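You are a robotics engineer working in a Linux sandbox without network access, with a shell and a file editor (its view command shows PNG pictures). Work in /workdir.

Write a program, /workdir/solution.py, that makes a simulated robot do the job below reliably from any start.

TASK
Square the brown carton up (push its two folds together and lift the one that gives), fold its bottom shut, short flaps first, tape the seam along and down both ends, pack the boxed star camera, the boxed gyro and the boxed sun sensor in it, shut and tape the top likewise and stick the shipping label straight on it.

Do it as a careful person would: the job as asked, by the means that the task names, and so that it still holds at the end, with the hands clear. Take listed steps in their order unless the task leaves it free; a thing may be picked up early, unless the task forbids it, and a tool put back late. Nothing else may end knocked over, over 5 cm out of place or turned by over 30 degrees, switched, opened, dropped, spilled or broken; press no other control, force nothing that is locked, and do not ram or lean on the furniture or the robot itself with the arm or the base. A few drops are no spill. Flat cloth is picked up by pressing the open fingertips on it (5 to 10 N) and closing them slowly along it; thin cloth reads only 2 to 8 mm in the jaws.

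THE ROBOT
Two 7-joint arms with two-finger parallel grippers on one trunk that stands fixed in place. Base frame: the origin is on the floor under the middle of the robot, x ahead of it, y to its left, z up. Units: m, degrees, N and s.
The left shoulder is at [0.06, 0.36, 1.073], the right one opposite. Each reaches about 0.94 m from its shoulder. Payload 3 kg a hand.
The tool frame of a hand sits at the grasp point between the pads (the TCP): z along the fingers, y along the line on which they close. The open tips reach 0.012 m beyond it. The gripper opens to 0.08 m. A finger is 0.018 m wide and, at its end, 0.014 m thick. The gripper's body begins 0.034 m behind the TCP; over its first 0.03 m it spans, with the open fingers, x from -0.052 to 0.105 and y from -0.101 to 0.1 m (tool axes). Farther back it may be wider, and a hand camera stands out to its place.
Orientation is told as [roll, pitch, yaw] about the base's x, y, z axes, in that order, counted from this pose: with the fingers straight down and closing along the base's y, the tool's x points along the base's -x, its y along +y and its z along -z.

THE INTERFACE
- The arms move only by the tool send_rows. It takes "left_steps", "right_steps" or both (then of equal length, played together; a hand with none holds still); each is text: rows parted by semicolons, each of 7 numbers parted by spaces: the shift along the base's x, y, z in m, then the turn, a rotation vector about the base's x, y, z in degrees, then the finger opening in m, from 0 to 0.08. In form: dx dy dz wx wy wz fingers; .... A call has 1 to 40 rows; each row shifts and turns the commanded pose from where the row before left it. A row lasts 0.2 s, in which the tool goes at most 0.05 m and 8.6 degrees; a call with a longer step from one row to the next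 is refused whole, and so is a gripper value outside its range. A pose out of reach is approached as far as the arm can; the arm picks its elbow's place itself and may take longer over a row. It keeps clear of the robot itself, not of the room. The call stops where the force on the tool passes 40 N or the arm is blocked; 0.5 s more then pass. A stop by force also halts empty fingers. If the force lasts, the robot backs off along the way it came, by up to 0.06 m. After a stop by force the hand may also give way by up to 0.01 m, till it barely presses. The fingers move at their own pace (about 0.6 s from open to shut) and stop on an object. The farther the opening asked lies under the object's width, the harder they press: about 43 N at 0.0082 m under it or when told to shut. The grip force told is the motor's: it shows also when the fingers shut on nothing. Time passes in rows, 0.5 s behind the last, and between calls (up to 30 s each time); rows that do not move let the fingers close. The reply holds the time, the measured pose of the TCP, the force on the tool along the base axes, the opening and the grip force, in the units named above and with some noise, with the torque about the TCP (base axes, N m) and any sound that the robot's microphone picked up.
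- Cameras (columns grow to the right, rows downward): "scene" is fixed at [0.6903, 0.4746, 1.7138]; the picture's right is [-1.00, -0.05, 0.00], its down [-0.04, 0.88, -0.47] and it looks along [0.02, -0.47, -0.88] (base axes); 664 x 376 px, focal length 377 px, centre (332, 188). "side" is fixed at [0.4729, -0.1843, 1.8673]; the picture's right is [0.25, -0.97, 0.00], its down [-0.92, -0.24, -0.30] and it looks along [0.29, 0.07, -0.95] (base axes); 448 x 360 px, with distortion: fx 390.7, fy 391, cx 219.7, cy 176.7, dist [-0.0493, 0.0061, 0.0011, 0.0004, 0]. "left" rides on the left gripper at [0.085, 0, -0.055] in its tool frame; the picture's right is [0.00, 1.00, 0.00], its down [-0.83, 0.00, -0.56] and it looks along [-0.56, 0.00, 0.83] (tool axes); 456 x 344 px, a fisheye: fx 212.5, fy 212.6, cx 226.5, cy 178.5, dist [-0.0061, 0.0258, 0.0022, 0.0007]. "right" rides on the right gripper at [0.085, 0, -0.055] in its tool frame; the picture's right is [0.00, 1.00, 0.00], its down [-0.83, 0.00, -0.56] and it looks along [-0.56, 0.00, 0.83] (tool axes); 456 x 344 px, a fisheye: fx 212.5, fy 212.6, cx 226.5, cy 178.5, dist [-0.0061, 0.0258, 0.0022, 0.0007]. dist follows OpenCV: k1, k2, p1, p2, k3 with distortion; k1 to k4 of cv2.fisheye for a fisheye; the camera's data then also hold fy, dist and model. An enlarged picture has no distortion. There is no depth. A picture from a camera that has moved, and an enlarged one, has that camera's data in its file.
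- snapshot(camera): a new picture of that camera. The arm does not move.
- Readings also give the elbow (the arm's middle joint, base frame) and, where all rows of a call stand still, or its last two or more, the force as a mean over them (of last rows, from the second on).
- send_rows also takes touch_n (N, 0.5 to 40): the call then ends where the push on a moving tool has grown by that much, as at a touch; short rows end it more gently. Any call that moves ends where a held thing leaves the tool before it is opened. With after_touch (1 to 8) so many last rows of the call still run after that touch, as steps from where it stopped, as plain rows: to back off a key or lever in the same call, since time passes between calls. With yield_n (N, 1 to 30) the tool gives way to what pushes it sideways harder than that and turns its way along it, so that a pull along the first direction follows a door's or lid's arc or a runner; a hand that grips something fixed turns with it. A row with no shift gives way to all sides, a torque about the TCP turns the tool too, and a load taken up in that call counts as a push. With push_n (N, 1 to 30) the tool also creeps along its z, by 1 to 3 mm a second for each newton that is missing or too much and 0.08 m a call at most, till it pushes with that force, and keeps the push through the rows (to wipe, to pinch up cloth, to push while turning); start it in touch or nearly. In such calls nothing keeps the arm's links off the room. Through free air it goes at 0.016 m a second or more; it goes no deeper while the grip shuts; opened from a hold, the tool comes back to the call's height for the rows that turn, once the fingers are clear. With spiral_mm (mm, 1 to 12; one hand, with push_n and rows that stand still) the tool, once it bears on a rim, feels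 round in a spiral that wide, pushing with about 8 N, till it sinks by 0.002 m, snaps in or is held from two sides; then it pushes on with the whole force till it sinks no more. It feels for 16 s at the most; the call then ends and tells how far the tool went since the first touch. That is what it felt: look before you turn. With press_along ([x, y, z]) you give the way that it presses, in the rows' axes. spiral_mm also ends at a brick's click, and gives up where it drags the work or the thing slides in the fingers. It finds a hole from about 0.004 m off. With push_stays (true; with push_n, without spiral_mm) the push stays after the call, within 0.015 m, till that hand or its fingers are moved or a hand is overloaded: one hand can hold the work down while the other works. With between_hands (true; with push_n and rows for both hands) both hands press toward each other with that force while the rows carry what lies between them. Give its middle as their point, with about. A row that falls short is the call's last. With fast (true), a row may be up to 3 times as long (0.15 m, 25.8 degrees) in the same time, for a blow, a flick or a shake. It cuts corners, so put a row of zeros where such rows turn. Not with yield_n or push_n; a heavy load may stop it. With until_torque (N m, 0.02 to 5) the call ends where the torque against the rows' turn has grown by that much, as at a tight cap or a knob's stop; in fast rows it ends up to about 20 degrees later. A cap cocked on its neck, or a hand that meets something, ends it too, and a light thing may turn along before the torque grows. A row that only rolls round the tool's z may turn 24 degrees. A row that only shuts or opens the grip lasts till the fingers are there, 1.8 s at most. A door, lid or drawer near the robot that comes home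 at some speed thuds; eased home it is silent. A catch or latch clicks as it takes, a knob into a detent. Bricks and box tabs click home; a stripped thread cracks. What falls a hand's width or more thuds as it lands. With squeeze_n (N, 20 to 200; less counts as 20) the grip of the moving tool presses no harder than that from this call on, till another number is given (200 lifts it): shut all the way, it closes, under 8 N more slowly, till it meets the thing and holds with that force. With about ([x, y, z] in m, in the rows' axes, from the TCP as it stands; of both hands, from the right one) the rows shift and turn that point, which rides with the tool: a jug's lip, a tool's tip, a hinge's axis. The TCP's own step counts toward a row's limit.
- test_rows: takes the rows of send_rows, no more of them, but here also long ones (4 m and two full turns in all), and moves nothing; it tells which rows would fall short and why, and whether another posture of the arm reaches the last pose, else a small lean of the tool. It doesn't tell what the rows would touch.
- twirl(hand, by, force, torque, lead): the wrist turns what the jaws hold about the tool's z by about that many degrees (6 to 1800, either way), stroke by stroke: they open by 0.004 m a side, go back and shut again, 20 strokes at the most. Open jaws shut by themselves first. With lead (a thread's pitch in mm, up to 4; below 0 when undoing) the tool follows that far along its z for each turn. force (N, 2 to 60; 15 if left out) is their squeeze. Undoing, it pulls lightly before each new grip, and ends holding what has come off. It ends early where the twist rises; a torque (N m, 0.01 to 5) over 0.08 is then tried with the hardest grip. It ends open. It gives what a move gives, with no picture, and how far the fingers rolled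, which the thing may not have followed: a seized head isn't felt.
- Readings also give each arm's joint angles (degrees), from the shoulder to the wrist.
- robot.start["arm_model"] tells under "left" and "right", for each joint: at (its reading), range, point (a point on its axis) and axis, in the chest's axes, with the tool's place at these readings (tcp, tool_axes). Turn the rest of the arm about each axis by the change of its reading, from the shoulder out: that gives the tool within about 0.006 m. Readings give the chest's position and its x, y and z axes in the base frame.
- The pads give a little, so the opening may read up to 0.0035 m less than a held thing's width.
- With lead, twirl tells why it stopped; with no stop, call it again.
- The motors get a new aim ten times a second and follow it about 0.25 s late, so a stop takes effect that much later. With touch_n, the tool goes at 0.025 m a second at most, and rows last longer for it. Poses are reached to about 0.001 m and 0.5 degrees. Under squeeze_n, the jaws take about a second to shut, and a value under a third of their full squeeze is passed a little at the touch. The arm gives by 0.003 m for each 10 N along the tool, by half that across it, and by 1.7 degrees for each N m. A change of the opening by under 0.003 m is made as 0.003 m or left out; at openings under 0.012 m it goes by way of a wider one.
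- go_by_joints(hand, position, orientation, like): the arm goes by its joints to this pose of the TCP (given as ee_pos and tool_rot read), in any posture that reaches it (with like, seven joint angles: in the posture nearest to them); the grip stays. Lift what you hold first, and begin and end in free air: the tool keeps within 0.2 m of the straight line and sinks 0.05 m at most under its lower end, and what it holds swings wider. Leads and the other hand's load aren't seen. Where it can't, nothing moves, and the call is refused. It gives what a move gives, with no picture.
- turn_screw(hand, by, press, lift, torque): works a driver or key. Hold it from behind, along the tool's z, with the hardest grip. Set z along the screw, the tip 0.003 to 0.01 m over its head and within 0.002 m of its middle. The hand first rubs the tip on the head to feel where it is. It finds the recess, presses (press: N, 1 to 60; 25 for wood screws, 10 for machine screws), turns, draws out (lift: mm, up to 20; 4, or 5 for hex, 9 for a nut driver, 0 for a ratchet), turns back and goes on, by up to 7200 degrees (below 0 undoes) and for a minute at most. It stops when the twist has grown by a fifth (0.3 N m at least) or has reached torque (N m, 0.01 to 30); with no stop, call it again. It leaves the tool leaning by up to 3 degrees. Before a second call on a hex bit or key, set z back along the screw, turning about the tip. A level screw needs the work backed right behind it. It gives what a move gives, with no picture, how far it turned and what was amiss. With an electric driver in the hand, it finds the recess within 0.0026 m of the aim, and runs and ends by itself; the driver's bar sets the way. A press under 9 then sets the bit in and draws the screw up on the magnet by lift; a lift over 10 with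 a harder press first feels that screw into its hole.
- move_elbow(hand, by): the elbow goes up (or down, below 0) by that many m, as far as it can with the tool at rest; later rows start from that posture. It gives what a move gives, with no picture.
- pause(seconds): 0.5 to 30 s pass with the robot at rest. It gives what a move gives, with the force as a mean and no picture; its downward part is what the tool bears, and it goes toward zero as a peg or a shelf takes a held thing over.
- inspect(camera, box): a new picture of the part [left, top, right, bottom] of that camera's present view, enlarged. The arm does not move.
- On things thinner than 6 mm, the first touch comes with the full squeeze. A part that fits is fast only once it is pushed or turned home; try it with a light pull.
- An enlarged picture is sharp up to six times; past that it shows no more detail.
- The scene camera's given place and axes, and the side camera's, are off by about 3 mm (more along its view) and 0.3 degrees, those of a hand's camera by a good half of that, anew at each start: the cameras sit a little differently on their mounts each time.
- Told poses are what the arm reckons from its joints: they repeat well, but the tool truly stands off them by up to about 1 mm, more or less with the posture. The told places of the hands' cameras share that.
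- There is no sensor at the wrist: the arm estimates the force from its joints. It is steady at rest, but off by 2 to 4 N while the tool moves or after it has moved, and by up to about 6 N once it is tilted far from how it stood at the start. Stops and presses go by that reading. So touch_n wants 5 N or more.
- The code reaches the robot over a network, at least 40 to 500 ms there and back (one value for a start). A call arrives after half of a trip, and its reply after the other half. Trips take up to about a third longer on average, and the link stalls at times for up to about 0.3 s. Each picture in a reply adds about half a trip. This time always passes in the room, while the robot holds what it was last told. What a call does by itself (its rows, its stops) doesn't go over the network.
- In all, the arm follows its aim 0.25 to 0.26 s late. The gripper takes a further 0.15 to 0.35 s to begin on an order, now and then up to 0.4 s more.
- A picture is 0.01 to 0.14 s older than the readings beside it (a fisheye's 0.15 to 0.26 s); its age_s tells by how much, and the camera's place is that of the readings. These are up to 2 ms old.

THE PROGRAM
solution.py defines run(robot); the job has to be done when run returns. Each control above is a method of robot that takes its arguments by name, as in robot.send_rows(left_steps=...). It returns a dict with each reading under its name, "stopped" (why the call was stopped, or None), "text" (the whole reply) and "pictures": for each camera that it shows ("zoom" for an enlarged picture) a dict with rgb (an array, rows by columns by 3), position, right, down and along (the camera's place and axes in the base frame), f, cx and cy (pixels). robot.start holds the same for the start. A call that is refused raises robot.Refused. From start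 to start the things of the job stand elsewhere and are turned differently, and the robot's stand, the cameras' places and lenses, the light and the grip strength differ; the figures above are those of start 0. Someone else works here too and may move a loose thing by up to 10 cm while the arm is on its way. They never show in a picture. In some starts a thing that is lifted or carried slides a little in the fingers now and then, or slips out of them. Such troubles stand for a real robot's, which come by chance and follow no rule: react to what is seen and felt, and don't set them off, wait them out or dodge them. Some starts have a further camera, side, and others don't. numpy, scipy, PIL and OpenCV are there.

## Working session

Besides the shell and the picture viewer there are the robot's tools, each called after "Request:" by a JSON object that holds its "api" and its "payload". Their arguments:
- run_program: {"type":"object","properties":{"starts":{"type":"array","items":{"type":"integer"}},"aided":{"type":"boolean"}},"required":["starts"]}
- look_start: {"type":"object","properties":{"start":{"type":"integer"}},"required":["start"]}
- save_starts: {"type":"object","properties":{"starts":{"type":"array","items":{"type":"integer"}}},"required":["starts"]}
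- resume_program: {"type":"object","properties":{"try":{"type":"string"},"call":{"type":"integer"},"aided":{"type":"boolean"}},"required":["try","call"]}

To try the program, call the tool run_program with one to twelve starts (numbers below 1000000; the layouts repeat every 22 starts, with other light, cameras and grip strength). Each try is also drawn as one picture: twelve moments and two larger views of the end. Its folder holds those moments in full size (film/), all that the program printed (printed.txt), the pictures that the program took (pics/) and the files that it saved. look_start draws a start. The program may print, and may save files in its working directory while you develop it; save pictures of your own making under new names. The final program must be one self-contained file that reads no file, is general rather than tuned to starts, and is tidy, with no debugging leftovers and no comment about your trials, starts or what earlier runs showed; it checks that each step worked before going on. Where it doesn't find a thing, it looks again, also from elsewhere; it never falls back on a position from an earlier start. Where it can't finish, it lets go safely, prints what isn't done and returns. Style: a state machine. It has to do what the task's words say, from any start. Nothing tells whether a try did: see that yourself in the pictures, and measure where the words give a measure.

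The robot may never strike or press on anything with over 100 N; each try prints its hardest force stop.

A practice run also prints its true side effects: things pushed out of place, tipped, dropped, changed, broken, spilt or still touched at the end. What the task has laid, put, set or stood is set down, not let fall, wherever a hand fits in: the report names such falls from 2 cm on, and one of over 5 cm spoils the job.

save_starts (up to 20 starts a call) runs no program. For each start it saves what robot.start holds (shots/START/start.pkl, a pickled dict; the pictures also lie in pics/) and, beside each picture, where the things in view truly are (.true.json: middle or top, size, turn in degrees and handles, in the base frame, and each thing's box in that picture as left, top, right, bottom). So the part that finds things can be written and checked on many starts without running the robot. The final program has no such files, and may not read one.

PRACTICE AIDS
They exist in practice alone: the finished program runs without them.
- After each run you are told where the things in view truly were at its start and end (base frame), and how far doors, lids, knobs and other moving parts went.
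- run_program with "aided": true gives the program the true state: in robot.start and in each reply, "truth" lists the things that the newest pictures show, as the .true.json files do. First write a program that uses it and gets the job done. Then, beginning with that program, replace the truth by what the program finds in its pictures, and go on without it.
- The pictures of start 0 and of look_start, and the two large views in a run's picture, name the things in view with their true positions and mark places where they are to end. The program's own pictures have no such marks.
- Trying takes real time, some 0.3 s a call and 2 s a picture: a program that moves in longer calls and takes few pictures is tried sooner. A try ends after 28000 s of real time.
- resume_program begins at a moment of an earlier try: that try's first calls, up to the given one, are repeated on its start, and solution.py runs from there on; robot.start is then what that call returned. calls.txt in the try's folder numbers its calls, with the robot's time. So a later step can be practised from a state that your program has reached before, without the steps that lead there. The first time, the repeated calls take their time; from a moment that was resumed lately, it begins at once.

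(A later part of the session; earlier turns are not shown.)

```bash
cd /workdir; wc -l src/*.py; cat cfg.py; cat build.sh; cat tail.py; cat q1.py | head -60
```

```text
   294 src/1_base.py
   253 src/2_vision.py
   270 src/3_things.py
   216 src/4_body.py
   291 src/5_paths.py
   884 src/6_job.py
  2208 total
RESUME='054_start8/state_81.pkl'
WATCH=('square_up','tip_over','fold_','spread','drag','tape','label','pack','push_gyro','set_down','take')
def hook(job): return job.state=='tip_over'
#!/bin/bash
cd /workdir && cat src/[0-9]*.py > job.py && cat job.py tail.py > devjob.py
cat > solution.py <<'F'
import sys, shutil
sys.path.insert(0, '/workdir')
shutil.copy('/workdir/devjob.py', 'devjob_copy.txt')
from devjob import run
F


# ================================================================ development tail (not in the final program)
import sys, os, pickle, time, traceback
np.set_printoptions(precision=4, suppress=True, linewidth=220, legacy='1.25')
exec(open('/workdir/cfg.py').read())
SHOW = []
class Tap:
    def __init__(s, robot): s._r = robot; s.start = robot.start; s.Refused = robot.Refused; s.n = 0; s.t = robot.start.get('t', 0); s.truth = {}; s.note(robot.start)
    def note(s, r):
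        if r.get('truth'): s.truth = {t['name']: t for t in r['truth']}
    def __getattr__(s, name):
        fn = getattr(s._r, name)
        def call(**k):
            fr = sys._getframe(1)
            while fr.f_back and not isinstance(fr.f_locals.get('self'), Job): fr = fr.f_back
            try: r = fn(**k)
            except Exception as e:
                print(f'  REFUSED {name}: {str(e)[:300]}'); raise
            s.n += 1; s.t = r.get('t', s.t); s.note(r)
            line = f'  [{s.n} {s.t:.0f}s] {fr.f_code.co_name}:{fr.f_lineno} {name[:4]}'
            if 'left_ee_pos' in r:
                for h in HANDS:
                    if h + '_steps' in k or k.get('hand') == h:
                        line += f" | {h[0].upper()} {np.array(r[h+'_ee_pos'])} F{np.round(r[h+'_force']).astype(int)} g{r[h+'_grip_width']} q{np.round(r[h+'_joint angles']).astype(int)}"
                ex = [l for l in r['text'].split('\n') if l and not l.startswith(('t:', 'left_', 'right_', 'chest', 'left joints allow', 'right joints allow', 'stops so far'))]
                if ex: line += '\n      TEXT ' + ' / '.join(ex)[:400]
                if any(w in fr.f_code.co_name for w in WATCH): line += '\n      ' + s.brief()
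                if fr.f_code.co_name == 'tape' and 'top' in fr.f_locals:
                    P = Pose(vec(*r['right_ee_pos']), Rotation.from_euler('xyz', r['right_tool_rot'], degrees=True).as_matrix() @ FINGERS_DOWN, 0)
                    line += ' roller ' + str(((P.p + P.R @ GUN_ROLLER - fr.f_locals['top']) @ fr.f_locals['M']).round(4))
            else: line += ' ' + str(k.get('camera'))
            print(' '.join(line.split(' ')).replace('   ', ' ').replace('  ', ' '), flush=True)
            return r
        return call
    def brief(s, keys=None):
        out = []
        for n, t in s.truth.items():
            if keys and not any(k in n for k in keys): continue
            if 'now' in t:
                if 'back wall' in n or 'right wall' in n: continue
                w = n.split()[2:]; out.append(f"{w[0][0]}{w[1][0]}={t['now']}" if n.startswith('brown') else f"{n}={t['now']}")
            elif keys or n == 'brown carton' or any(k in n for k in SHOW): out.append(f"{n.replace('boxed ', '')} {t.get('centre', t.get('top'))} y{t.get('yaw')} t{t.get('tilt')}")
        return 'truth: ' + ' '.join(out)
_find, _fit = find, fit
def fit(*a, **k):
    f = _fit(*a, **k); FITS.append(f); return f
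FITS = []
def find(name, *a, **k):
    del FITS[:]; x = _find(name, *a, **k)
    key = {'tape gun': ('gun',), 'label feeder': ('label',), 'leaflet': ('leaflet',)}.get(name, (name,) if name in BOXES else ('brown',))
    print(f'    find {name}: {x} fits', [(round(f.match, 2), round(f.seen, 2)) + (() if x is not None else (f.x.round(3).tolist(),)) for f in FITS], TAP.brief(key)); return x
_slip = Job.gun_slip
def slip(self):
    x = None
    try: x = _slip(self)
    finally: print('    slip', self.grasp.name, x, TAP.brief((self.grasp.name,)))
    return x
Job.gun_slip = slip
_ls = Job.label_slip
def label_slip(self):
    del FITS[:]; x = _ls(self); print('    slip label', x, FITS, TAP.brief(('shipping',))); return x
Job.label_slip = label_slip
_shares = taped_shares
def taped_shares(*a):
    s = _shares(*a); print('    shares', np.round(s, 2)); return s
def run(robot):
    global TAP
    so = sys.stdout; sys.stdout = open('log.txt', 'w'); w0 = time.time(); summary = []
    try:
        TAP = Tap(robot)
        if 'arm_model' not in robot.start or robot.start.get('t', 0) > 1:
            n, job = pickle.load(open('/workdir/runs/' + RESUME, 'rb')); job.body.robot = TAP; TAP.n = n
            for k, v in Job(type('R', (), {'start': pickle.load(open('/workdir/shots/0/start.pkl', 'rb'))})).__dict__.items(): job.__dict__.setdefault(k, v)
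        else: job = Job(TAP)
        while job.state != 'done':
            job.body.robot = None; pickle.dump((TAP.n, job), open(f'state_{TAP.n}.pkl', 'wb')); job.body.robot = TAP
            state = job.state; print(f'STATE {state} call {TAP.n} t={TAP.t:.0f} wall={time.time()-w0:.0f}', flush=True)
            SHOW[:] = ['shipping'] if 'label' in state else job.to_do[:1] if state == 'pack' else ['gyro'] if 'gyro' in state else []
            if hook(job): break
            job.step()
        if job.form == 'labelled': print('LABEL', job.carton, TAP.brief(('shipping', 'inside')))
        so.write(f'last state {state} t={TAP.t:.0f}\n')
    except Exception:
        traceback.print_exc(file=sys.stdout); so.write(traceback.format_exc()[-500:])
    finally:
        sys.stdout.close(); sys.stdout = so
        so.write(''.join(l for l in open('log.txt') if not l.startswith((' ', 'STATE', 'Trace')))[:500])
from pt import *
import lay,os
def truth_places(s):
    T={}
    for k in sorted(map(int,os.listdir('shots'))):
        if k%22==s%22: T={**lay.load(k),**T}
    P={}
    if 'red tape gun' in T: t=T['red tape gun']; P['gun']=vec(*t['centre'][:2],t['yaw'])
    else: P['gun']={17:vec(0.866,-0.455,-10),21:vec(0.802,-0.221,13)}[s%22]
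    t=T['shipping label']; P['feeder']=vec(*t['centre'][:2],t['yaw']+90)
    for n in BOXES: t=T['boxed '+n]; P[n]=vec(*t['centre'][:2],t['yaw'],TABLE)
    p,y=lay.flat(T); P['lying']=vec(*p[:2],y,2)
    return P
if __name__=='__main__':
  low=lambda p:p[p[:,2]<TABLE+0.11]
  x0=vec(WORK_X,0,0,2)
  st=[squaring_step(x0,0,0,BESIDE_FOLDS)]+squaring_steps(x0,0,0,SQUARING)
  tp=tipping('lying',vec(WORK_X,0,0,85),0); st+=[tipping_step(tp,sh,g) for sh in (0,1) for g in (0,0.02)]
  A=low(hand_points([q[h] for q in st for h in HANDS]))
  tp=tipping('on end',vec(WORK_X+0.01,0,0),0); st=[tipping_step(tp,sh,g) for sh in (0,1) for g in (0,0.02)]
  tp=tipping('bottom',vec(TAPE_X,0,72),0); st+=[tipping_step(tp,sh,g) for sh in (1,) for g in (0,0.02)]
  B=low(hand_points([q[h] for q in st for h in HANDS]))
  print(len(A),len(B),A.min(0),A.max(0),B.min(0),B.max(0))
  for s in range(22):
    P=truth_places(s); x=P['lying']; fixed=feeder_blocks(P['feeder'])
    out=[]
    for al in (-0.06,0,0.06):
        q=squaring_step(x,0,al,BESIDE_FOLDS._replace(left_tilt=-25,right_tilt=25))
        out.append([round(clearance(hand_points([q[h]]),fixed+gun_blocks(P['gun']))*1000) for h in HANDS])
    print(s,P['feeder'].round(2),P['gun'].round(2),out,'|',[round(clearance(A+LEFT*y,fixed)*1000) for y in np.arange(-0.12,0.05,0.04)],[round(clearance(B+LEFT*y,fixed)*1000) for y in np.arange(-0.08,0.05,0.04)])
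  start=pickle.load(open('shots/0/start.pkl','rb'))
  for h in HANDS:
    arm=Arm(start,h)
    for y in (-0.1,-0.07,-0.04,0,0.04):
        o=[]
        for z in (0.78,1.0):
            q=arm.posture(Pose(vec(0.67,y+0.013,z),leaning(LEFT,28),0.08)); o.append(None if q is None else (q.round().astype(int).tolist(),round(arm.strain(q),1)))
        print(h,y,o)
  print(arm.range)
```

```bash
cd /workdir; cat src/6_job.py
```

```text
# ---------------------------------------------------------------- the job

Grasp = namedtuple("Grasp", "name hand place pose")

SURVEY_PLACES = [{"left": vec(0.67, 0.27, 1.1), "right": vec(0.67, -0.22, 1.1)},
                 {"left": vec(0.62, 0.45, 1.15), "right": vec(0.62, -0.45, 1.15)},
                 {"left": vec(0.72, 0.15, 1.12), "right": vec(0.72, -0.15, 1.12)}]
WATCH_EYES = [{"left": vec(-0.12, 0.3, 0.44), "right": vec(-0.12, -0.3, 0.44)},
              {"left": vec(0.04, 0.34, 0.42), "right": vec(0.04, -0.34, 0.42)}]
CLOSE_EYES = [vec(-0.12, 0.2, 0.25), vec(-0.1, -0.06, 0.28)]
TAPE_EYES = {"left": vec(-0.25, 0.2, 0.16), "right": vec(0.16, -0.24, 0.12)}


def moved(a, b, period=360):
    return np.linalg.norm(a[:2] - b[:2]) > 0.012 or abs(wrap(a[2] - b[2], period)) > 8


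def is_small(slip, shift, turn):
    return np.hypot(*slip[:2]) < shift and abs(slip[2]) < turn


class Job:
    """Each state is a method that returns the name of the next one. After a trouble, recover leads back to the work."""

    ATTEMPTS = defaultdict(lambda: 8, set_right=16)
    RESUMED_AT = {"square_up": "check_squared", "tip_over": "check_tipped", "lay_label": "check_laid"}

    def __init__(self, robot):
        self.body = Body(robot)
        self.state, self.interrupted, self.visits = "survey", None, Counter()
        self.to_do = ["squaring", "bottom", *PACKING, "top", "label"]
        self.places, self.edges, self.fallen = {}, {}, set()
        self.form, self.carton = "flat", None
        self.work_y = self.tape_y = self.upend_y = self.gun_home = self.gun_rest = self.grasp = self.handle = None

    def run(self):
        while self.state != "done":
            self.step()

    def step(self):
        stage = self.state, self.form, len(self.to_do)
        self.visits[stage] += 1
        state = self.state if self.visits[stage] <= self.ATTEMPTS[self.state] else "finish"
        try:
            self.state = getattr(self, state)()
        except (Trouble, self.body.robot.Refused) as trouble:
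            print(f"{state}: {trouble}")
            self.visits[stage] += 2 * isinstance(trouble, Knock)
            if state not in ("recover", "set_right"):
                self.interrupted = self.RESUMED_AT.get(state, state)
            self.state = "recover"

    # ------------------------------------------------------------ looking

    def blocks(self, *names):
        return [b for name in names if name in self.places for b in MODELS[name].blocks(self.places[name])]

    def carton_blocks(self):
        return [] if self.carton is None else MODELS[self.form].blocks(self.carton)

    def obstacles(self, *but):
        return self.blocks(*(name for name in self.places if name not in but)) + self.carton_blocks()

    def travel(self, goals, like=None):
        self.body.travel(goals, self.obstacles(), like)

    def look_from(self, goals, carton=None):
        obstacles = self.blocks(*self.places) + (carton or self.carton_blocks())
        self.body.travel({hand: self.body.arms[hand].drawn_in(goal) for hand, goal in goals.items()}, obstacles)
        for hand in goals:
            self.body.keep_posture(hand)
        return self.body.look(*goals)

    def in_front(self, name):
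        """What may hide a thing. The flat carton is too low to hide a loose one."""
        others = ("tape gun", "label feeder") if name in LOOSE_THINGS else LOOSE_THINGS
        hiding = self.blocks(*(other for other in others if other != name))
        return hiding + (self.carton_blocks() if self.form != "flat" or name == "leaflet" else [])

    def decoys(self, name):
        """What has the same colour as a fallen thing."""
        return self.blocks("leaflet") + self.carton_blocks() if name in self.fallen and name not in BOXES else []

    def search(self, *names):
        """Look over the whole table for these things, from further places while one is missing."""
        missing = list(names)
        for places in SURVEY_PLACES:
            pictures = self.look_from({hand: Pose(place, FINGERS_DOWN, OPEN) for hand, place in places.items()})
            for name in list(missing):
                x = (find_fallen if name in self.fallen else find)(name, pictures, self.in_front(name), self.decoys(name))
                if x is not None and name == "flat":
                    self.carton = x
                elif x is not None:
                    self.places[name] = x
                if x is not None:
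                    missing.remove(name)
            if set(missing) <= {"leaflet"}:
                return pictures
        raise Trouble("cannot find the " + " and the ".join(missing).replace("flat", "carton"))

    def still_there(self, name, pictures):
        """Fit a loose thing anew in close pictures; tell whether it was where it had been."""
        before = self.places[name]
        x = find(name, pictures, self.in_front(name), near=[before])
        if x is None:
            self.search(name)
            return False
        self.places[name] = x
        return not moved(before, x, 180 if name in BOXES else 360)

    def fit_carton(self, pictures, form, x, wide=False):
        guesses = [x] + ([np.r_[x[:4], 20, 20, x[6:]], np.r_[x[:6], 10, 10]] if form in RIM else [])
        if wide:
            changes = [(*shift, 0) for shift in itertools.product((-0.06, 0, 0.06), repeat=2)]
            guesses = [x + np.r_[change, np.zeros(len(x) - 3)] for change in changes + [(0, 0, a) for a in (-60, -30, 30, 60)]]
        return find(form, pictures, self.blocks("tape gun", "label feeder"), self.blocks("leaflet"), guesses)

    def see_carton(self, *options):
        """Look at the carton and note how it stands: as it was last seen, or as one of these (form, parameters)."""
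        options = [(form, np.array(x, float)) for form, x in options] or [(self.form, self.carton)]
        foot = placed(options[0][1])[0]
        for eyes in WATCH_EYES:
            goals = {hand: looking(foot + eye, foot + UP * 0.1) for hand, eye in eyes.items()}
            pictures = self.look_from(goals, MODELS[options[0][0]].blocks(options[0][1]))
            for wide, (form, x) in itertools.product((False, True), options):
                found = self.fit_carton(pictures, form, x, wide)
                if found is not None:
                    self.form, self.carton = form, found
                    return pictures
        raise Trouble("the carton does not stand as it should")

    def rim(self, above=0.0):
        return placed(self.carton, RIM[self.form] + above)

    # ------------------------------------------------------------ picking up and setting down

    def take(self, name, hand, way, pose, width):
        """Come down on a thing by this way, grip it and lift it a little. It is then held as if gripped at the pose."""
        body = self.body
        body.move(solo(hand, way[0]))
        if body.move(solo(hand, *way[1:]), speed=0.06, spin=20, touch=10):
            raise Trouble(f"the fingers have met something on their way to the {name}")
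        body.set_grip(hand, 0.0)
        picture, = body.look(hand)
        if abs(body.pose(hand).grip - width) > 0.005 or not lies_at(name, self.places[name], picture):
            raise Trouble(f"the fingers missed the {name}")
        blocks = self.blocks(name)
        body.load[hand] = (skin(blocks, 0.03) - pose.p) @ pose.R
        self.grasp = Grasp(name, hand, self.places.pop(name), pose)
        body.move(solo(hand, shifted(body.aim[hand], UP * 0.025)), speed=0.08)
        return picture

    def set_down(self, pose, opening, above=0.03):
        """Lower the thing in the hand until it stands, which should be at this pose of the hand, and let go."""
        body, hand = self.body, self.grasp.hand
        body.move(solo(hand, shifted(pose, UP * above)), speed=0.1)
        body.move(solo(hand, shifted(pose, UP * -0.008)), touch=6)
        if body.pose(hand).p[2] > pose.p[2] + above - 0.005:
            raise Trouble(f"the {self.grasp.name} has met something")
        body.let_go(hand, opening)
        self.grasp = None

    def put_on_table(self, x, pose):
        name, hand = self.grasp[:2]
        self.travel({hand: shifted(pose, UP * 0.045)})
        slip = self.gun_slip() if name == "tape gun" else None
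        self.set_down(pose if slip is None else making_up_for(pose, slip), pose.grip, 0.04)
        self.places[name] = x
        self.body.move(solo(hand, shifted(self.body.aim[hand], UP * 0.09)), speed=0.15)

    def reach_for_gun(self):
        for _ in range(3):
            above = shifted(gun_grip(self.places["tape gun"], 0.05), vec(0.02, 0, 0.16))
            self.travel({"right": self.body.arms["right"].drawn_in(above, 0.006)})
            if self.still_there("tape gun", self.body.look("right")):
                return
        raise Trouble("the tape gun keeps moving")

    def take_gun(self):
        if not self.still_there("tape gun", self.body.look("right")):
            raise Trouble("the tape gun has been moved")
        x = self.places["tape gun"]
        pose = gun_grip(x, 0.05)
        self.gun_home = self.gun_places()[0]
        picture = self.take("tape gun", "right", [shifted(pose, UP * 0.045), pose], pose, 0.022)
        self.handle = Outline(picture, pose, "red", gun_blocks(x)[0])

    def gun_slip(self):
        """How the gun has slid and turned between the pads since it was gripped; None if far."""
        slip = self.handle.slip(*self.body.look("right"))
        return np.zeros(3) if slip is not None and is_small(slip, 0.004, 2.5) else slip

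    def way_cost(self, hand, way, obstacles):
        """How tight and how far away these poses are; infinite where the hand has no room or reach."""
        overreach = max(map(self.body.arms[hand].overreach, way))
        if overreach > 0.006:
            return np.inf
        points = hand_points(way)
        room = min(clearance(points, obstacles), points[:, 2].min() - TABLE + 0.004)
        return 400 * max(0, 0.015 - room) + 80 * max(0, overreach + 0.02) if room > 0.005 else np.inf

    def way_strain(self, hand, way, obstacles):
        """How awkward the arm's posture is in the last of these poses; infinite where it has none."""
        arm = self.body.arms[hand]
        q = arm.posture(way[-1])
        if q is None or arm.follow(q, [shifted(way[-1], UP * 0.09)]) is None or arm.link_clearance(q, obstacles) < 0:
            return np.inf
        return arm.strain(q)

    def best_way(self, options, obstacles):
        """Of these (choice, hand, poses, unease), the choice with the most room and the easiest posture, if any."""
        costs = [unease + self.way_cost(hand, way, obstacles) for _, hand, way, unease in options]
        best, least = None, np.inf
        for i in np.argsort(costs)[:30]:
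            choice, hand, way, _ = options[i]
            if costs[i] < least and (cost := costs[i] + self.way_strain(hand, way, obstacles)) < least:
                best, least = choice, cost
        return best

    def best_grip(self, name, grips, obstacles):
        x = self.places[name]
        return self.best_way([(grip, grip.hand, grip.way(name, x), grip.unease(name, x)) for grip in grips], obstacles)

    def take_box(self, name, grips):
        """Pick a box up by the best of these grips, and return that grip; None if none will do."""
        for _ in range(3):
            grip = self.best_grip(name, grips, self.obstacles(name))
            if grip is None:
                return None
            self.travel({OTHER[grip.hand]: self.parked(OTHER[grip.hand])})
            self.travel({grip.hand: shifted(grip.way(name, self.places[name])[-1], UP * 0.09)})
            if self.still_there(name, self.body.look(grip.hand)):
                x = self.places[name]
                self.take(name, grip.hand, grip.way(name, x), grip.pose(name, x), grip.width(name, x))
                return grip
        raise Trouble(f"the {name} keeps moving")

    def parked(self, hand):
        """The hand's present pose if that is high up on its own side, else one that is."""
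        aim = self.body.aim[hand]
        if aim.p[2] > 1.04 and SIDE[hand] * aim.p[1] > 0.36:
            return aim
        return Pose(vec(0.55, SIDE[hand] * 0.42, 1.1), FINGERS_DOWN, OPEN)

    def move_box_aside(self, name, needed):
        """Set a box down where it is clear of the needed room and easy to pick up for packing."""
        grip = self.take_box(name, moving_grips(name, self.places[name]))
        if grip is None:
            raise Trouble(f"there is no way to grip the {name}")
        self.put_box_down(grip, self.grasp.place[3], needed)

    def put_box_down(self, grip, stance, needed):
        name, here = self.grasp.name, self.body.aim[grip.hand].p
        obstacles, options = self.obstacles(), []
        for x, y in itertools.product(np.arange(0.58, 0.79, 0.04), np.arange(min(self.edges[grip.hand] - 0.045, 0.59), 0.2, -0.035)):
            spot = vec(x, y * SIDE[grip.hand], 0, stance, TABLE)
            footprint = turning_room(spot)[:2 * len(CIRCLE)]
            room = min(clearance(footprint, obstacles) - 0.02, np.linalg.norm(needed - placed(spot)[0] - UP * 0.02, axis=1).min() - 0.07)
            options.append((min(room, 0.02) - 0.03 * np.linalg.norm(spot[:2] - here[:2]), spot))
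        now = heading(self.body.aim[grip.hand].R[:, 0]) - grip.turn

        def easy(hold):
            way = hold.hand, hold.way(name, spot), obstacles
            return self.way_cost(*way) < leeway and self.way_strain(*way) < 3 + leeway

        for leeway, (_, spot) in itertools.product((1, 5), sorted(options, key=lambda option: -option[0])[:20]):
            for turn in sorted(range(0, 360, 45), key=lambda turn: abs(wrap(turn - now))):
                spot[2] = turn
                if easy(grip) and any(map(easy, packing_grips(name) if stance == FLAT else tumbling_grips(name, spot))):
                    return self.put_on_table(spot, grip.pose(name, spot))
        raise Trouble(f"there is no room for the {name}")

    # ------------------------------------------------------------ states: getting ready

    def survey(self):
        pictures = self.search(*LOOSE_THINGS, "flat", "leaflet")
        self.edges = {hand: table_reach(p, SIDE[hand], self.obstacles()) for hand, p in zip(HANDS, pictures)}
        return "make_room"

    def choose_spots(self):
        """Where to work on the carton and where to tape it, clear of the feeder and of the gun's own place."""
        feeder = self.blocks("label feeder")
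        self.work_y, self.upend_y = (
            max(np.arange(-0.06, 0.021, 0.01), key=lambda y: min(clearance(room + LEFT * y, feeder), 0.02) + 0.05 * y)
            for room in (squaring_room(0), upending_room(0)))
        home = self.gun_places()[0]
        gun = np.vstack([hand_points([gun_grip(home, 0.05)]), skin(gun_blocks(home), 0.03)])

        def room_at(y):
            x = vec(TAPE_X, y, TAPE_TURN, 0, 90, 90, 90, 90)
            carton, far_hand = standing_blocks("top", x), hand_points([taping_pose(*placed(x, RIM["top"]), -0.14, -0.05, 30)])
< truncated lines 294-609 >
...dy, "right", self.rim()
        foot = vec(*rim[:2], FLOOR + 0.036)

        def at(back, up=0.0):
            return Pose(foot - M[:, 0] * back + UP * up, leaning(-M[:, 0], min(17 + 400 * back, 35)), 0.02)

        self.travel({"left": self.parked("left")})
        self.travel({hand: at(0.047, 0.18)})
        body.move(solo(hand, at(0.047, 0.05)), speed=0.15)
        if not body.move(solo(hand, at(0.047)), touch=10):
            body.move(solo(hand, at(0.008)), speed=0.03)
        body.move(solo(hand, at(0.03, 0.01), at(0.03, 0.18)), speed=0.12)
        self.see_packed("gyro", body.look(hand))
        self.see_carton()
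        return "pack"

    # ------------------------------------------------------------ states: the label

    def take_label(self):
        body, feeder = self.body, self.places["label feeder"]
        label = placed(feeder, FEEDER_TOP)[0]
        self.travel({"right": self.parked("right")})
        if not self.still_there("label feeder", self.look_from({"left": looking(label + vec(-0.14, 0, 0.2), label)})):
            return "take_label"
        at = partial(peeling, self.places["label feeder"])
        self.travel({"left": at(0.075, 0.03, 0.03)}, PINCH_POSTURE)
        body.move(solo("left", at(0.06, 0.003, 0.03)), speed=0.1)
        body.move(solo("left", at(0.018, 0.003, 0.03), at(0.0195, 0.016, 0.03)), speed=0.04)
        body.set_grip("left", 0.0)
        body.load["left"] = (label_corners(*placed(feeder, FEEDER_TOP)) - body.aim["left"].p) @ body.aim["left"].R
        body.move(solo("left", at(0.06, 0.02, 0.0), at(0.12, 0.075, 0.0, 38)), speed=0.05)
        return "lay_label"

    def label_slip(self):
        """How the label, whose far end lies on the carton, has slid in the fingers; None if it is not in them."""
        shape = partial(held_label_shape, self.body.pose("left"))
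        seen = fit(self.body.look(*HANDS), shape, [(0, 0, turn, 20, 48) for turn in (0, -15, 15)], (0.004, 0.004, 4, 4, 4))
        return seen.x[:3] if seen.match > 0.6 and is_small(seen.x, 0.03, 45) else None

    def lay_label(self):
        """Lay the label's far end on the carton, set it straight, and hold it down while the fingers let go."""
        body, x, slip = self.body, label_on(np.r_[self.carton, LABEL_PLACE]), np.zeros(3)

        def at(*stage, **how):
            return making_up_for(laying(x, *stage, **how), slip)

        self.travel({"right": shifted(pressing(x, 0.07, 0.07, -35), LEFT * -0.05)})
        body.move(solo("left", raised(body.aim["left"], at(48, 38, 0.04).p[2]), at(48, 38, 0.04)), speed=0.15)
        for tries_left in (2, 1, 0):
            body.move(solo("left", at(48, 38, 0.005), at(30, 43), at(14, 48)), speed=0.03, spin=15)
            seen = self.label_slip()
            if seen is None or is_small(seen - slip, 0.012, 4) or not tries_left:
                break
            body.move(solo("left", at(30, 43), at(48, 38, 0.03)), speed=0.05, spin=20)
            slip = seen
            body.move(solo("left", at(48, 38, 0.03)), speed=0.05, spin=20)
        body.move(solo("right", pressing(x, 0.036, 0.03, -35)), speed=0.1)
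        body.move(solo("right", pressing(x, 0.036, -0.006, -35)), speed=0.03, dwell=3)
        body.let_go("left", 0.014)
        body.move(solo("left", at(14, 48, grip=0.02, back=0.03)), speed=0.02)
        body.move(solo("left", at(14, 48, grip=0.02, back=0.08)), speed=0.08)
        body.move(solo("right", pressing(x, 0.036, 0.06, -35)), speed=0.1)
        return "check_laid"

    def check_laid(self):
        if self.body.holds("left"):
            self.see_carton()
            return "lay_label"
        self.see_carton(("top", self.carton[:8]), ("labelled", np.r_[self.carton[:8], LABEL_PLACE]))
        return "press_label" if self.form == "labelled" else "take_label"

    def press_label(self):
        body, x = self.body, label_on(self.carton)
        self.travel({"left": self.parked("left")})
        self.travel({"right": pressing(x, 0.036, 0.04)})
        for along in (0.036, 0, -0.038):
            body.move(solo("right", pressing(x, along, 0.024)), speed=0.1)
            body.move(solo("right", pressing(x, along, -0.006)), speed=0.03, dwell=5)
            body.move(solo("right", pressing(x, along, 0.024)), speed=0.06)
        return "check_label"

    def check_label(self):
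        self.see_carton()
        if np.all(np.abs(self.carton[8:]) < (HALF_WIDTH - LABEL_HALF_WIDTH + 0.005, HALF_LENGTH - 1.5 * LABEL_THIRD, 8)):
            self.tick_off("label")
        else:
            print("The label sticks askew or over an edge.")
        return "finish"

    # ------------------------------------------------------------ states: after a trouble, and at the end

    def tick_off(self, step):
        self.to_do = [other for other in self.to_do if other != step]

    def free_hands(self):
        """Draw the hands back, and set a box or the gun down where it was taken from, unless it is lost."""
        body, grasp = self.body, self.grasp
        if grasp and body.pose(grasp.hand).grip < 0.012:
            body.let_go(grasp.hand, 0.0)
            self.fallen.add(grasp.name)
            self.grasp = None
        body.back_off()
        if self.grasp:
            self.travel({OTHER[grasp.hand]: self.parked(OTHER[grasp.hand])})
            self.put_on_table(grasp.place, grasp.pose)

    def recover(self):
        """Free the hands and see where things are now."""
        self.free_hands()
        if self.form == "flat" and self.interrupted != "check_squared":
            self.interrupted = "survey"
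        elif not self.interrupted.startswith("check"):
            self.see_carton()
        name = self.to_do[0]
        if self.interrupted == "pack" and name in BOXES and name not in self.places and self.is_in_carton(name):
            self.fallen.discard(name)
            self.interrupted = self.after_packing(name)
        self.search("tape gun", *(name for name in BOXES if name in self.to_do))
        if self.edges and not self.gun_is_handy(self.places["tape gun"]):
            self.fallen.add("tape gun")
        return "set_right"

    def set_right(self):
        """Take one step toward having a fallen thing lie flat and within reach; with none left, go on with the work."""
        if not self.fallen:
            return self.interrupted
        name = min(self.fallen)
        x = self.examine(name)
        if x[3] == FLAT and (name in BOXES or self.gun_is_handy(x)):
            self.fallen.remove(name)
        elif name in BOXES:
            self.tumble(name)
        elif not (x[3] == UPSIDE_DOWN and self.flip_gun(x) or x[3] >= ON_ROLL and self.topple_gun(x)):
            self.draw_gun(x)
        return "set_right"

    def examine(self, name):
        """Look at a fallen thing from two sides, to tell how it lies."""
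        at = placed(self.places[name], TABLE + 0.03)[0]
        hand = "left" if at[1] > 0.05 else "right"
        self.travel({OTHER[hand]: self.parked(OTHER[hand])})
        pictures = [self.look_from({hand: looking(at + eye * (1, SIDE[hand], 1), at)})[0] for eye in CLOSE_EYES]
        x = find_fallen(name, pictures, self.in_front(name), self.decoys(name))
        if x is None:
            raise Trouble(f"cannot tell how the {name} lies")
        self.places[name] = x
        return x

    def tumble(self, name):
        """Tip a box on by a quarter turn, or else bring it where there is room for that."""
        grips, needed = tumbling_grips(name, self.places[name]), self.needed_room()
        grip = self.take_box(name, grips)
        if grip is None:
            return self.move_box_aside(name, needed)
        if self.grasp.place[3] == ON_SIDE:
            return self.put_box_down(grips[grip], ON_END, needed)
        self.put_box_down(grips[grip], FLAT, needed)

    def gun_is_handy(self, x):
        way = "right", [gun_grip(x, 0.05)], self.obstacles("tape gun")
        return self.way_cost(*way) < np.inf and self.way_strain(*way) < 10

    def gun_fits(self, x, room):
        """Whether the gun would lie safely on the table at x, this far from other things."""
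        points = skin(gun_blocks(x), 0.04)
        return (gun_top(x)[0] > 0.61 and x[0] > 0.6 and points[:, 1].min() > -0.03 - self.edges["right"]
                and x[1] > 0.08 - self.edges["right"] and clearance(points, self.obstacles("tape gun")) > room)

    def touch_gun(self, x, ways):
        """Bring the hand over the best of these ways to touch the gun, and return that way; None if none will do."""
        origin, M = gun_frame(x)
        obstacles = self.obstacles("tape gun") + [block(origin, M, (0.11, -0.063, 0), (0.154, -0.025, 0.056))]
        way = self.best_way([(way, "right", way, 1 + way[0].R[2, 2]) for way in ways], obstacles)
        if way is not None:
            self.travel({"right": shifted(way[0], UP * 0.06)})
        return way

    def draw_gun(self, x):
        """Press the fingertips on the gun's roll and draw it to the nearest place that is free and easy to reach."""
        body, arm, others = self.body, self.body.arms["right"], self.obstacles("tape gun")
        points = skin(gun_blocks(x), 0.04)
        room = min(clearance(points, others), 0.015) - 0.005

        def is_good(shift):
            there = x + np.r_[shift, 0]
            lying = toppled(there) if x[3] >= ON_ROLL else there
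            hold = handle_end(lying, 1, 0) if x[3] == UPSIDE_DOWN else gun_grip(lying, 0.05)
            return (arm.overreach(hold) < (0.02 if x[3] == UPSIDE_DOWN else -0.02) and self.gun_fits(there, 0.03)
                    and self.gun_fits(lying, 0.03) and clearance(hand_points([hold]), others) > 0.02
                    and all(clearance(points + shift * share, others) > room for share in np.linspace(0.1, 1, 10)))

        shifts = [vec(a, b, 0) for a, b in itertools.product(np.arange(-0.36, 0.37, 0.03), repeat=2) if np.hypot(a, b) > 0.04]
        shift = next(filter(is_good, sorted(shifts, key=np.linalg.norm)), None)
        if shift is None:
            raise Trouble("there is no room to draw the tape gun nearer")
        presses = [touching(gun_top(x) - rot_z(turn)[:, 0] * near * np.sign(lean), UP, leaning(rot_z(turn)[:, 0], lean), 0.015)
                   for turn in range(0, 360, 30) for lean in range(-40, 51, 10) for near in (0, 0.035 * (x[3] < ON_ROLL))]
        way = self.touch_gun(x, [[press, shifted(press, shift)] for press in presses])
        if way is None:
            raise Trouble("the tape gun is out of reach")
        body.move(solo("right", shifted(way[0], UP * 0.025)), speed=0.1)
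        if body.move(solo("right", shifted(way[0], UP * -0.015)), touch=8):
            pressed = shifted(body.aim["right"], UP * -0.002)
            body.move(solo("right", pressed, shifted(pressed, shift)), speed=0.06)
        body.move(solo("right", shifted(body.aim["right"], UP * 0.07)), speed=0.12)
        self.places["tape gun"] = x + np.r_[shift, 0]

    def topple_gun(self, x):
        """Ease a gun that stands on edge over on its side plate; tell whether there was room for that."""
        push = -gun_frame(x)[1][:, 2]
        starts = [Pose(gun_top(x) - push * 0.06 - UP * 0.008, leaning(np.cross(push, UP) * side, lean), 0.0)
                  for side in (-1, 1) for lean in range(-30, 31, 10)]
        way = self.gun_fits(toppled(x), 0.01) and self.touch_gun(x, [[start, shifted(start, push * 0.1)] for start in starts])
        if way:
            self.body.move(solo("right", way[0]), speed=0.08)
            self.body.move(solo("right", way[1], shifted(way[1], UP * 0.05)), speed=0.03)
            self.places["tape gun"] = toppled(x)
        return bool(way)

    def flip_plan(self, x, side, lean):
        """A place to lay the gun down once it hangs from this grip on its handle's end, and the poses that lead there."""
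        arm, others, grip = self.body.arms["right"], self.obstacles("tape gun"), handle_end(x, side, lean)
        hanging = arm.drawn_in(Pose(grip.p + UP * 0.33, leaning(rot_z(x[2])[:, 0] * side), 0.0), -0.01)
        spots = [vec(a, b, turn, FLAT) for a in np.arange(0.64, 0.81, 0.04) for b in np.arange(-0.6, -0.2, 0.04)
                 for turn in range(-180, 180, 30) if abs(wrap(turn - x[2] - 180)) < 100]
        spots.sort(key=lambda spot: np.linalg.norm(spot[:2] - self.gun_rest[:2]) + abs(spot[2]) / 500)
        for spot in itertools.islice((s for s in spots if self.gun_fits(s, 0.03) and self.gun_is_handy(s)), 8):
            down = [laying_down(spot, -side, slope) for slope in range(75, -1, -15)]
            way = [hanging, Pose(down[0].p + UP * 0.05, leaning(rot_z(spot[2])[:, 0] * -side), 0.0), shifted(down[0], UP * 0.05), *down]
            column = np.vstack([np.linspace(way[0].p, way[1].p, 8) - UP * below for below in (0.1, 0.15, 0.2)])
            if clearance(column, others) > 0.06 and arm.follow(arm.posture(grip), way) is not None:
                return spot, way
        return None

    def flip_gun(self, x):
        """Let an upturned gun hang from its handle's end and lay it down the other way; tell whether that could be tried."""
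        body, obstacles = self.body, self.obstacles("tape gun") + gun_blocks(x)[1:]
        for side in sorted((-1, 1), key=lambda side: side * cos(x[2])):
            lean = self.best_way([(lean, "right", [handle_end(x, side, lean)], abs(lean) / 20) for lean in range(-30, 31, 10)], obstacles)
            if lean is not None and (plan := self.flip_plan(x, side, lean)):
                break
        else:
            return False
        grip, (spot, way) = handle_end(x, side, lean), plan
        self.travel({"right": shifted(grip, UP * 0.07)})
        body.move(solo("right", shifted(grip, UP * 0.04)), speed=0.1)
        body.move(solo("right", grip), touch=10)
        body.move(solo("right", gripping(body.aim["right"], 0.0)), dwell=6, squeeze=20)
        if abs(body.pose("right").grip - 0.023) > 0.005:
            raise Trouble("the fingers missed the tape gun")
        body.move(solo("right", way[0]), speed=0.1, dwell=3, squeeze=20)
        body.move(solo("right", way[0]), dwell=2)
        body.move(solo("right", *way[1:]), speed=0.1, spin=30)
        body.set_grip("right", 0.05)
        body.move(solo("right", shifted(body.aim["right"], UP * 0.08)), speed=0.12)
        self.places["tape gun"] = spot
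        return True

    def finish(self):
        for _ in range(3):
            try:
                self.free_hands()
                if self.body.holds("left"):
                    self.travel({"left": laying(label_on(np.r_[self.carton, LABEL_PLACE]), 48, 38, 0.01)})
                    self.body.let_go("left", 0.03)
                self.travel({hand: self.parked(hand) for hand in HANDS})
                break
            except (Trouble, self.body.robot.Refused) as trouble:
                print(f"finish: {trouble}")
        if self.to_do:
            print("Not done:", ", ".join(self.to_do))
        return "done"


def run(robot):
    Job(robot).run()
```

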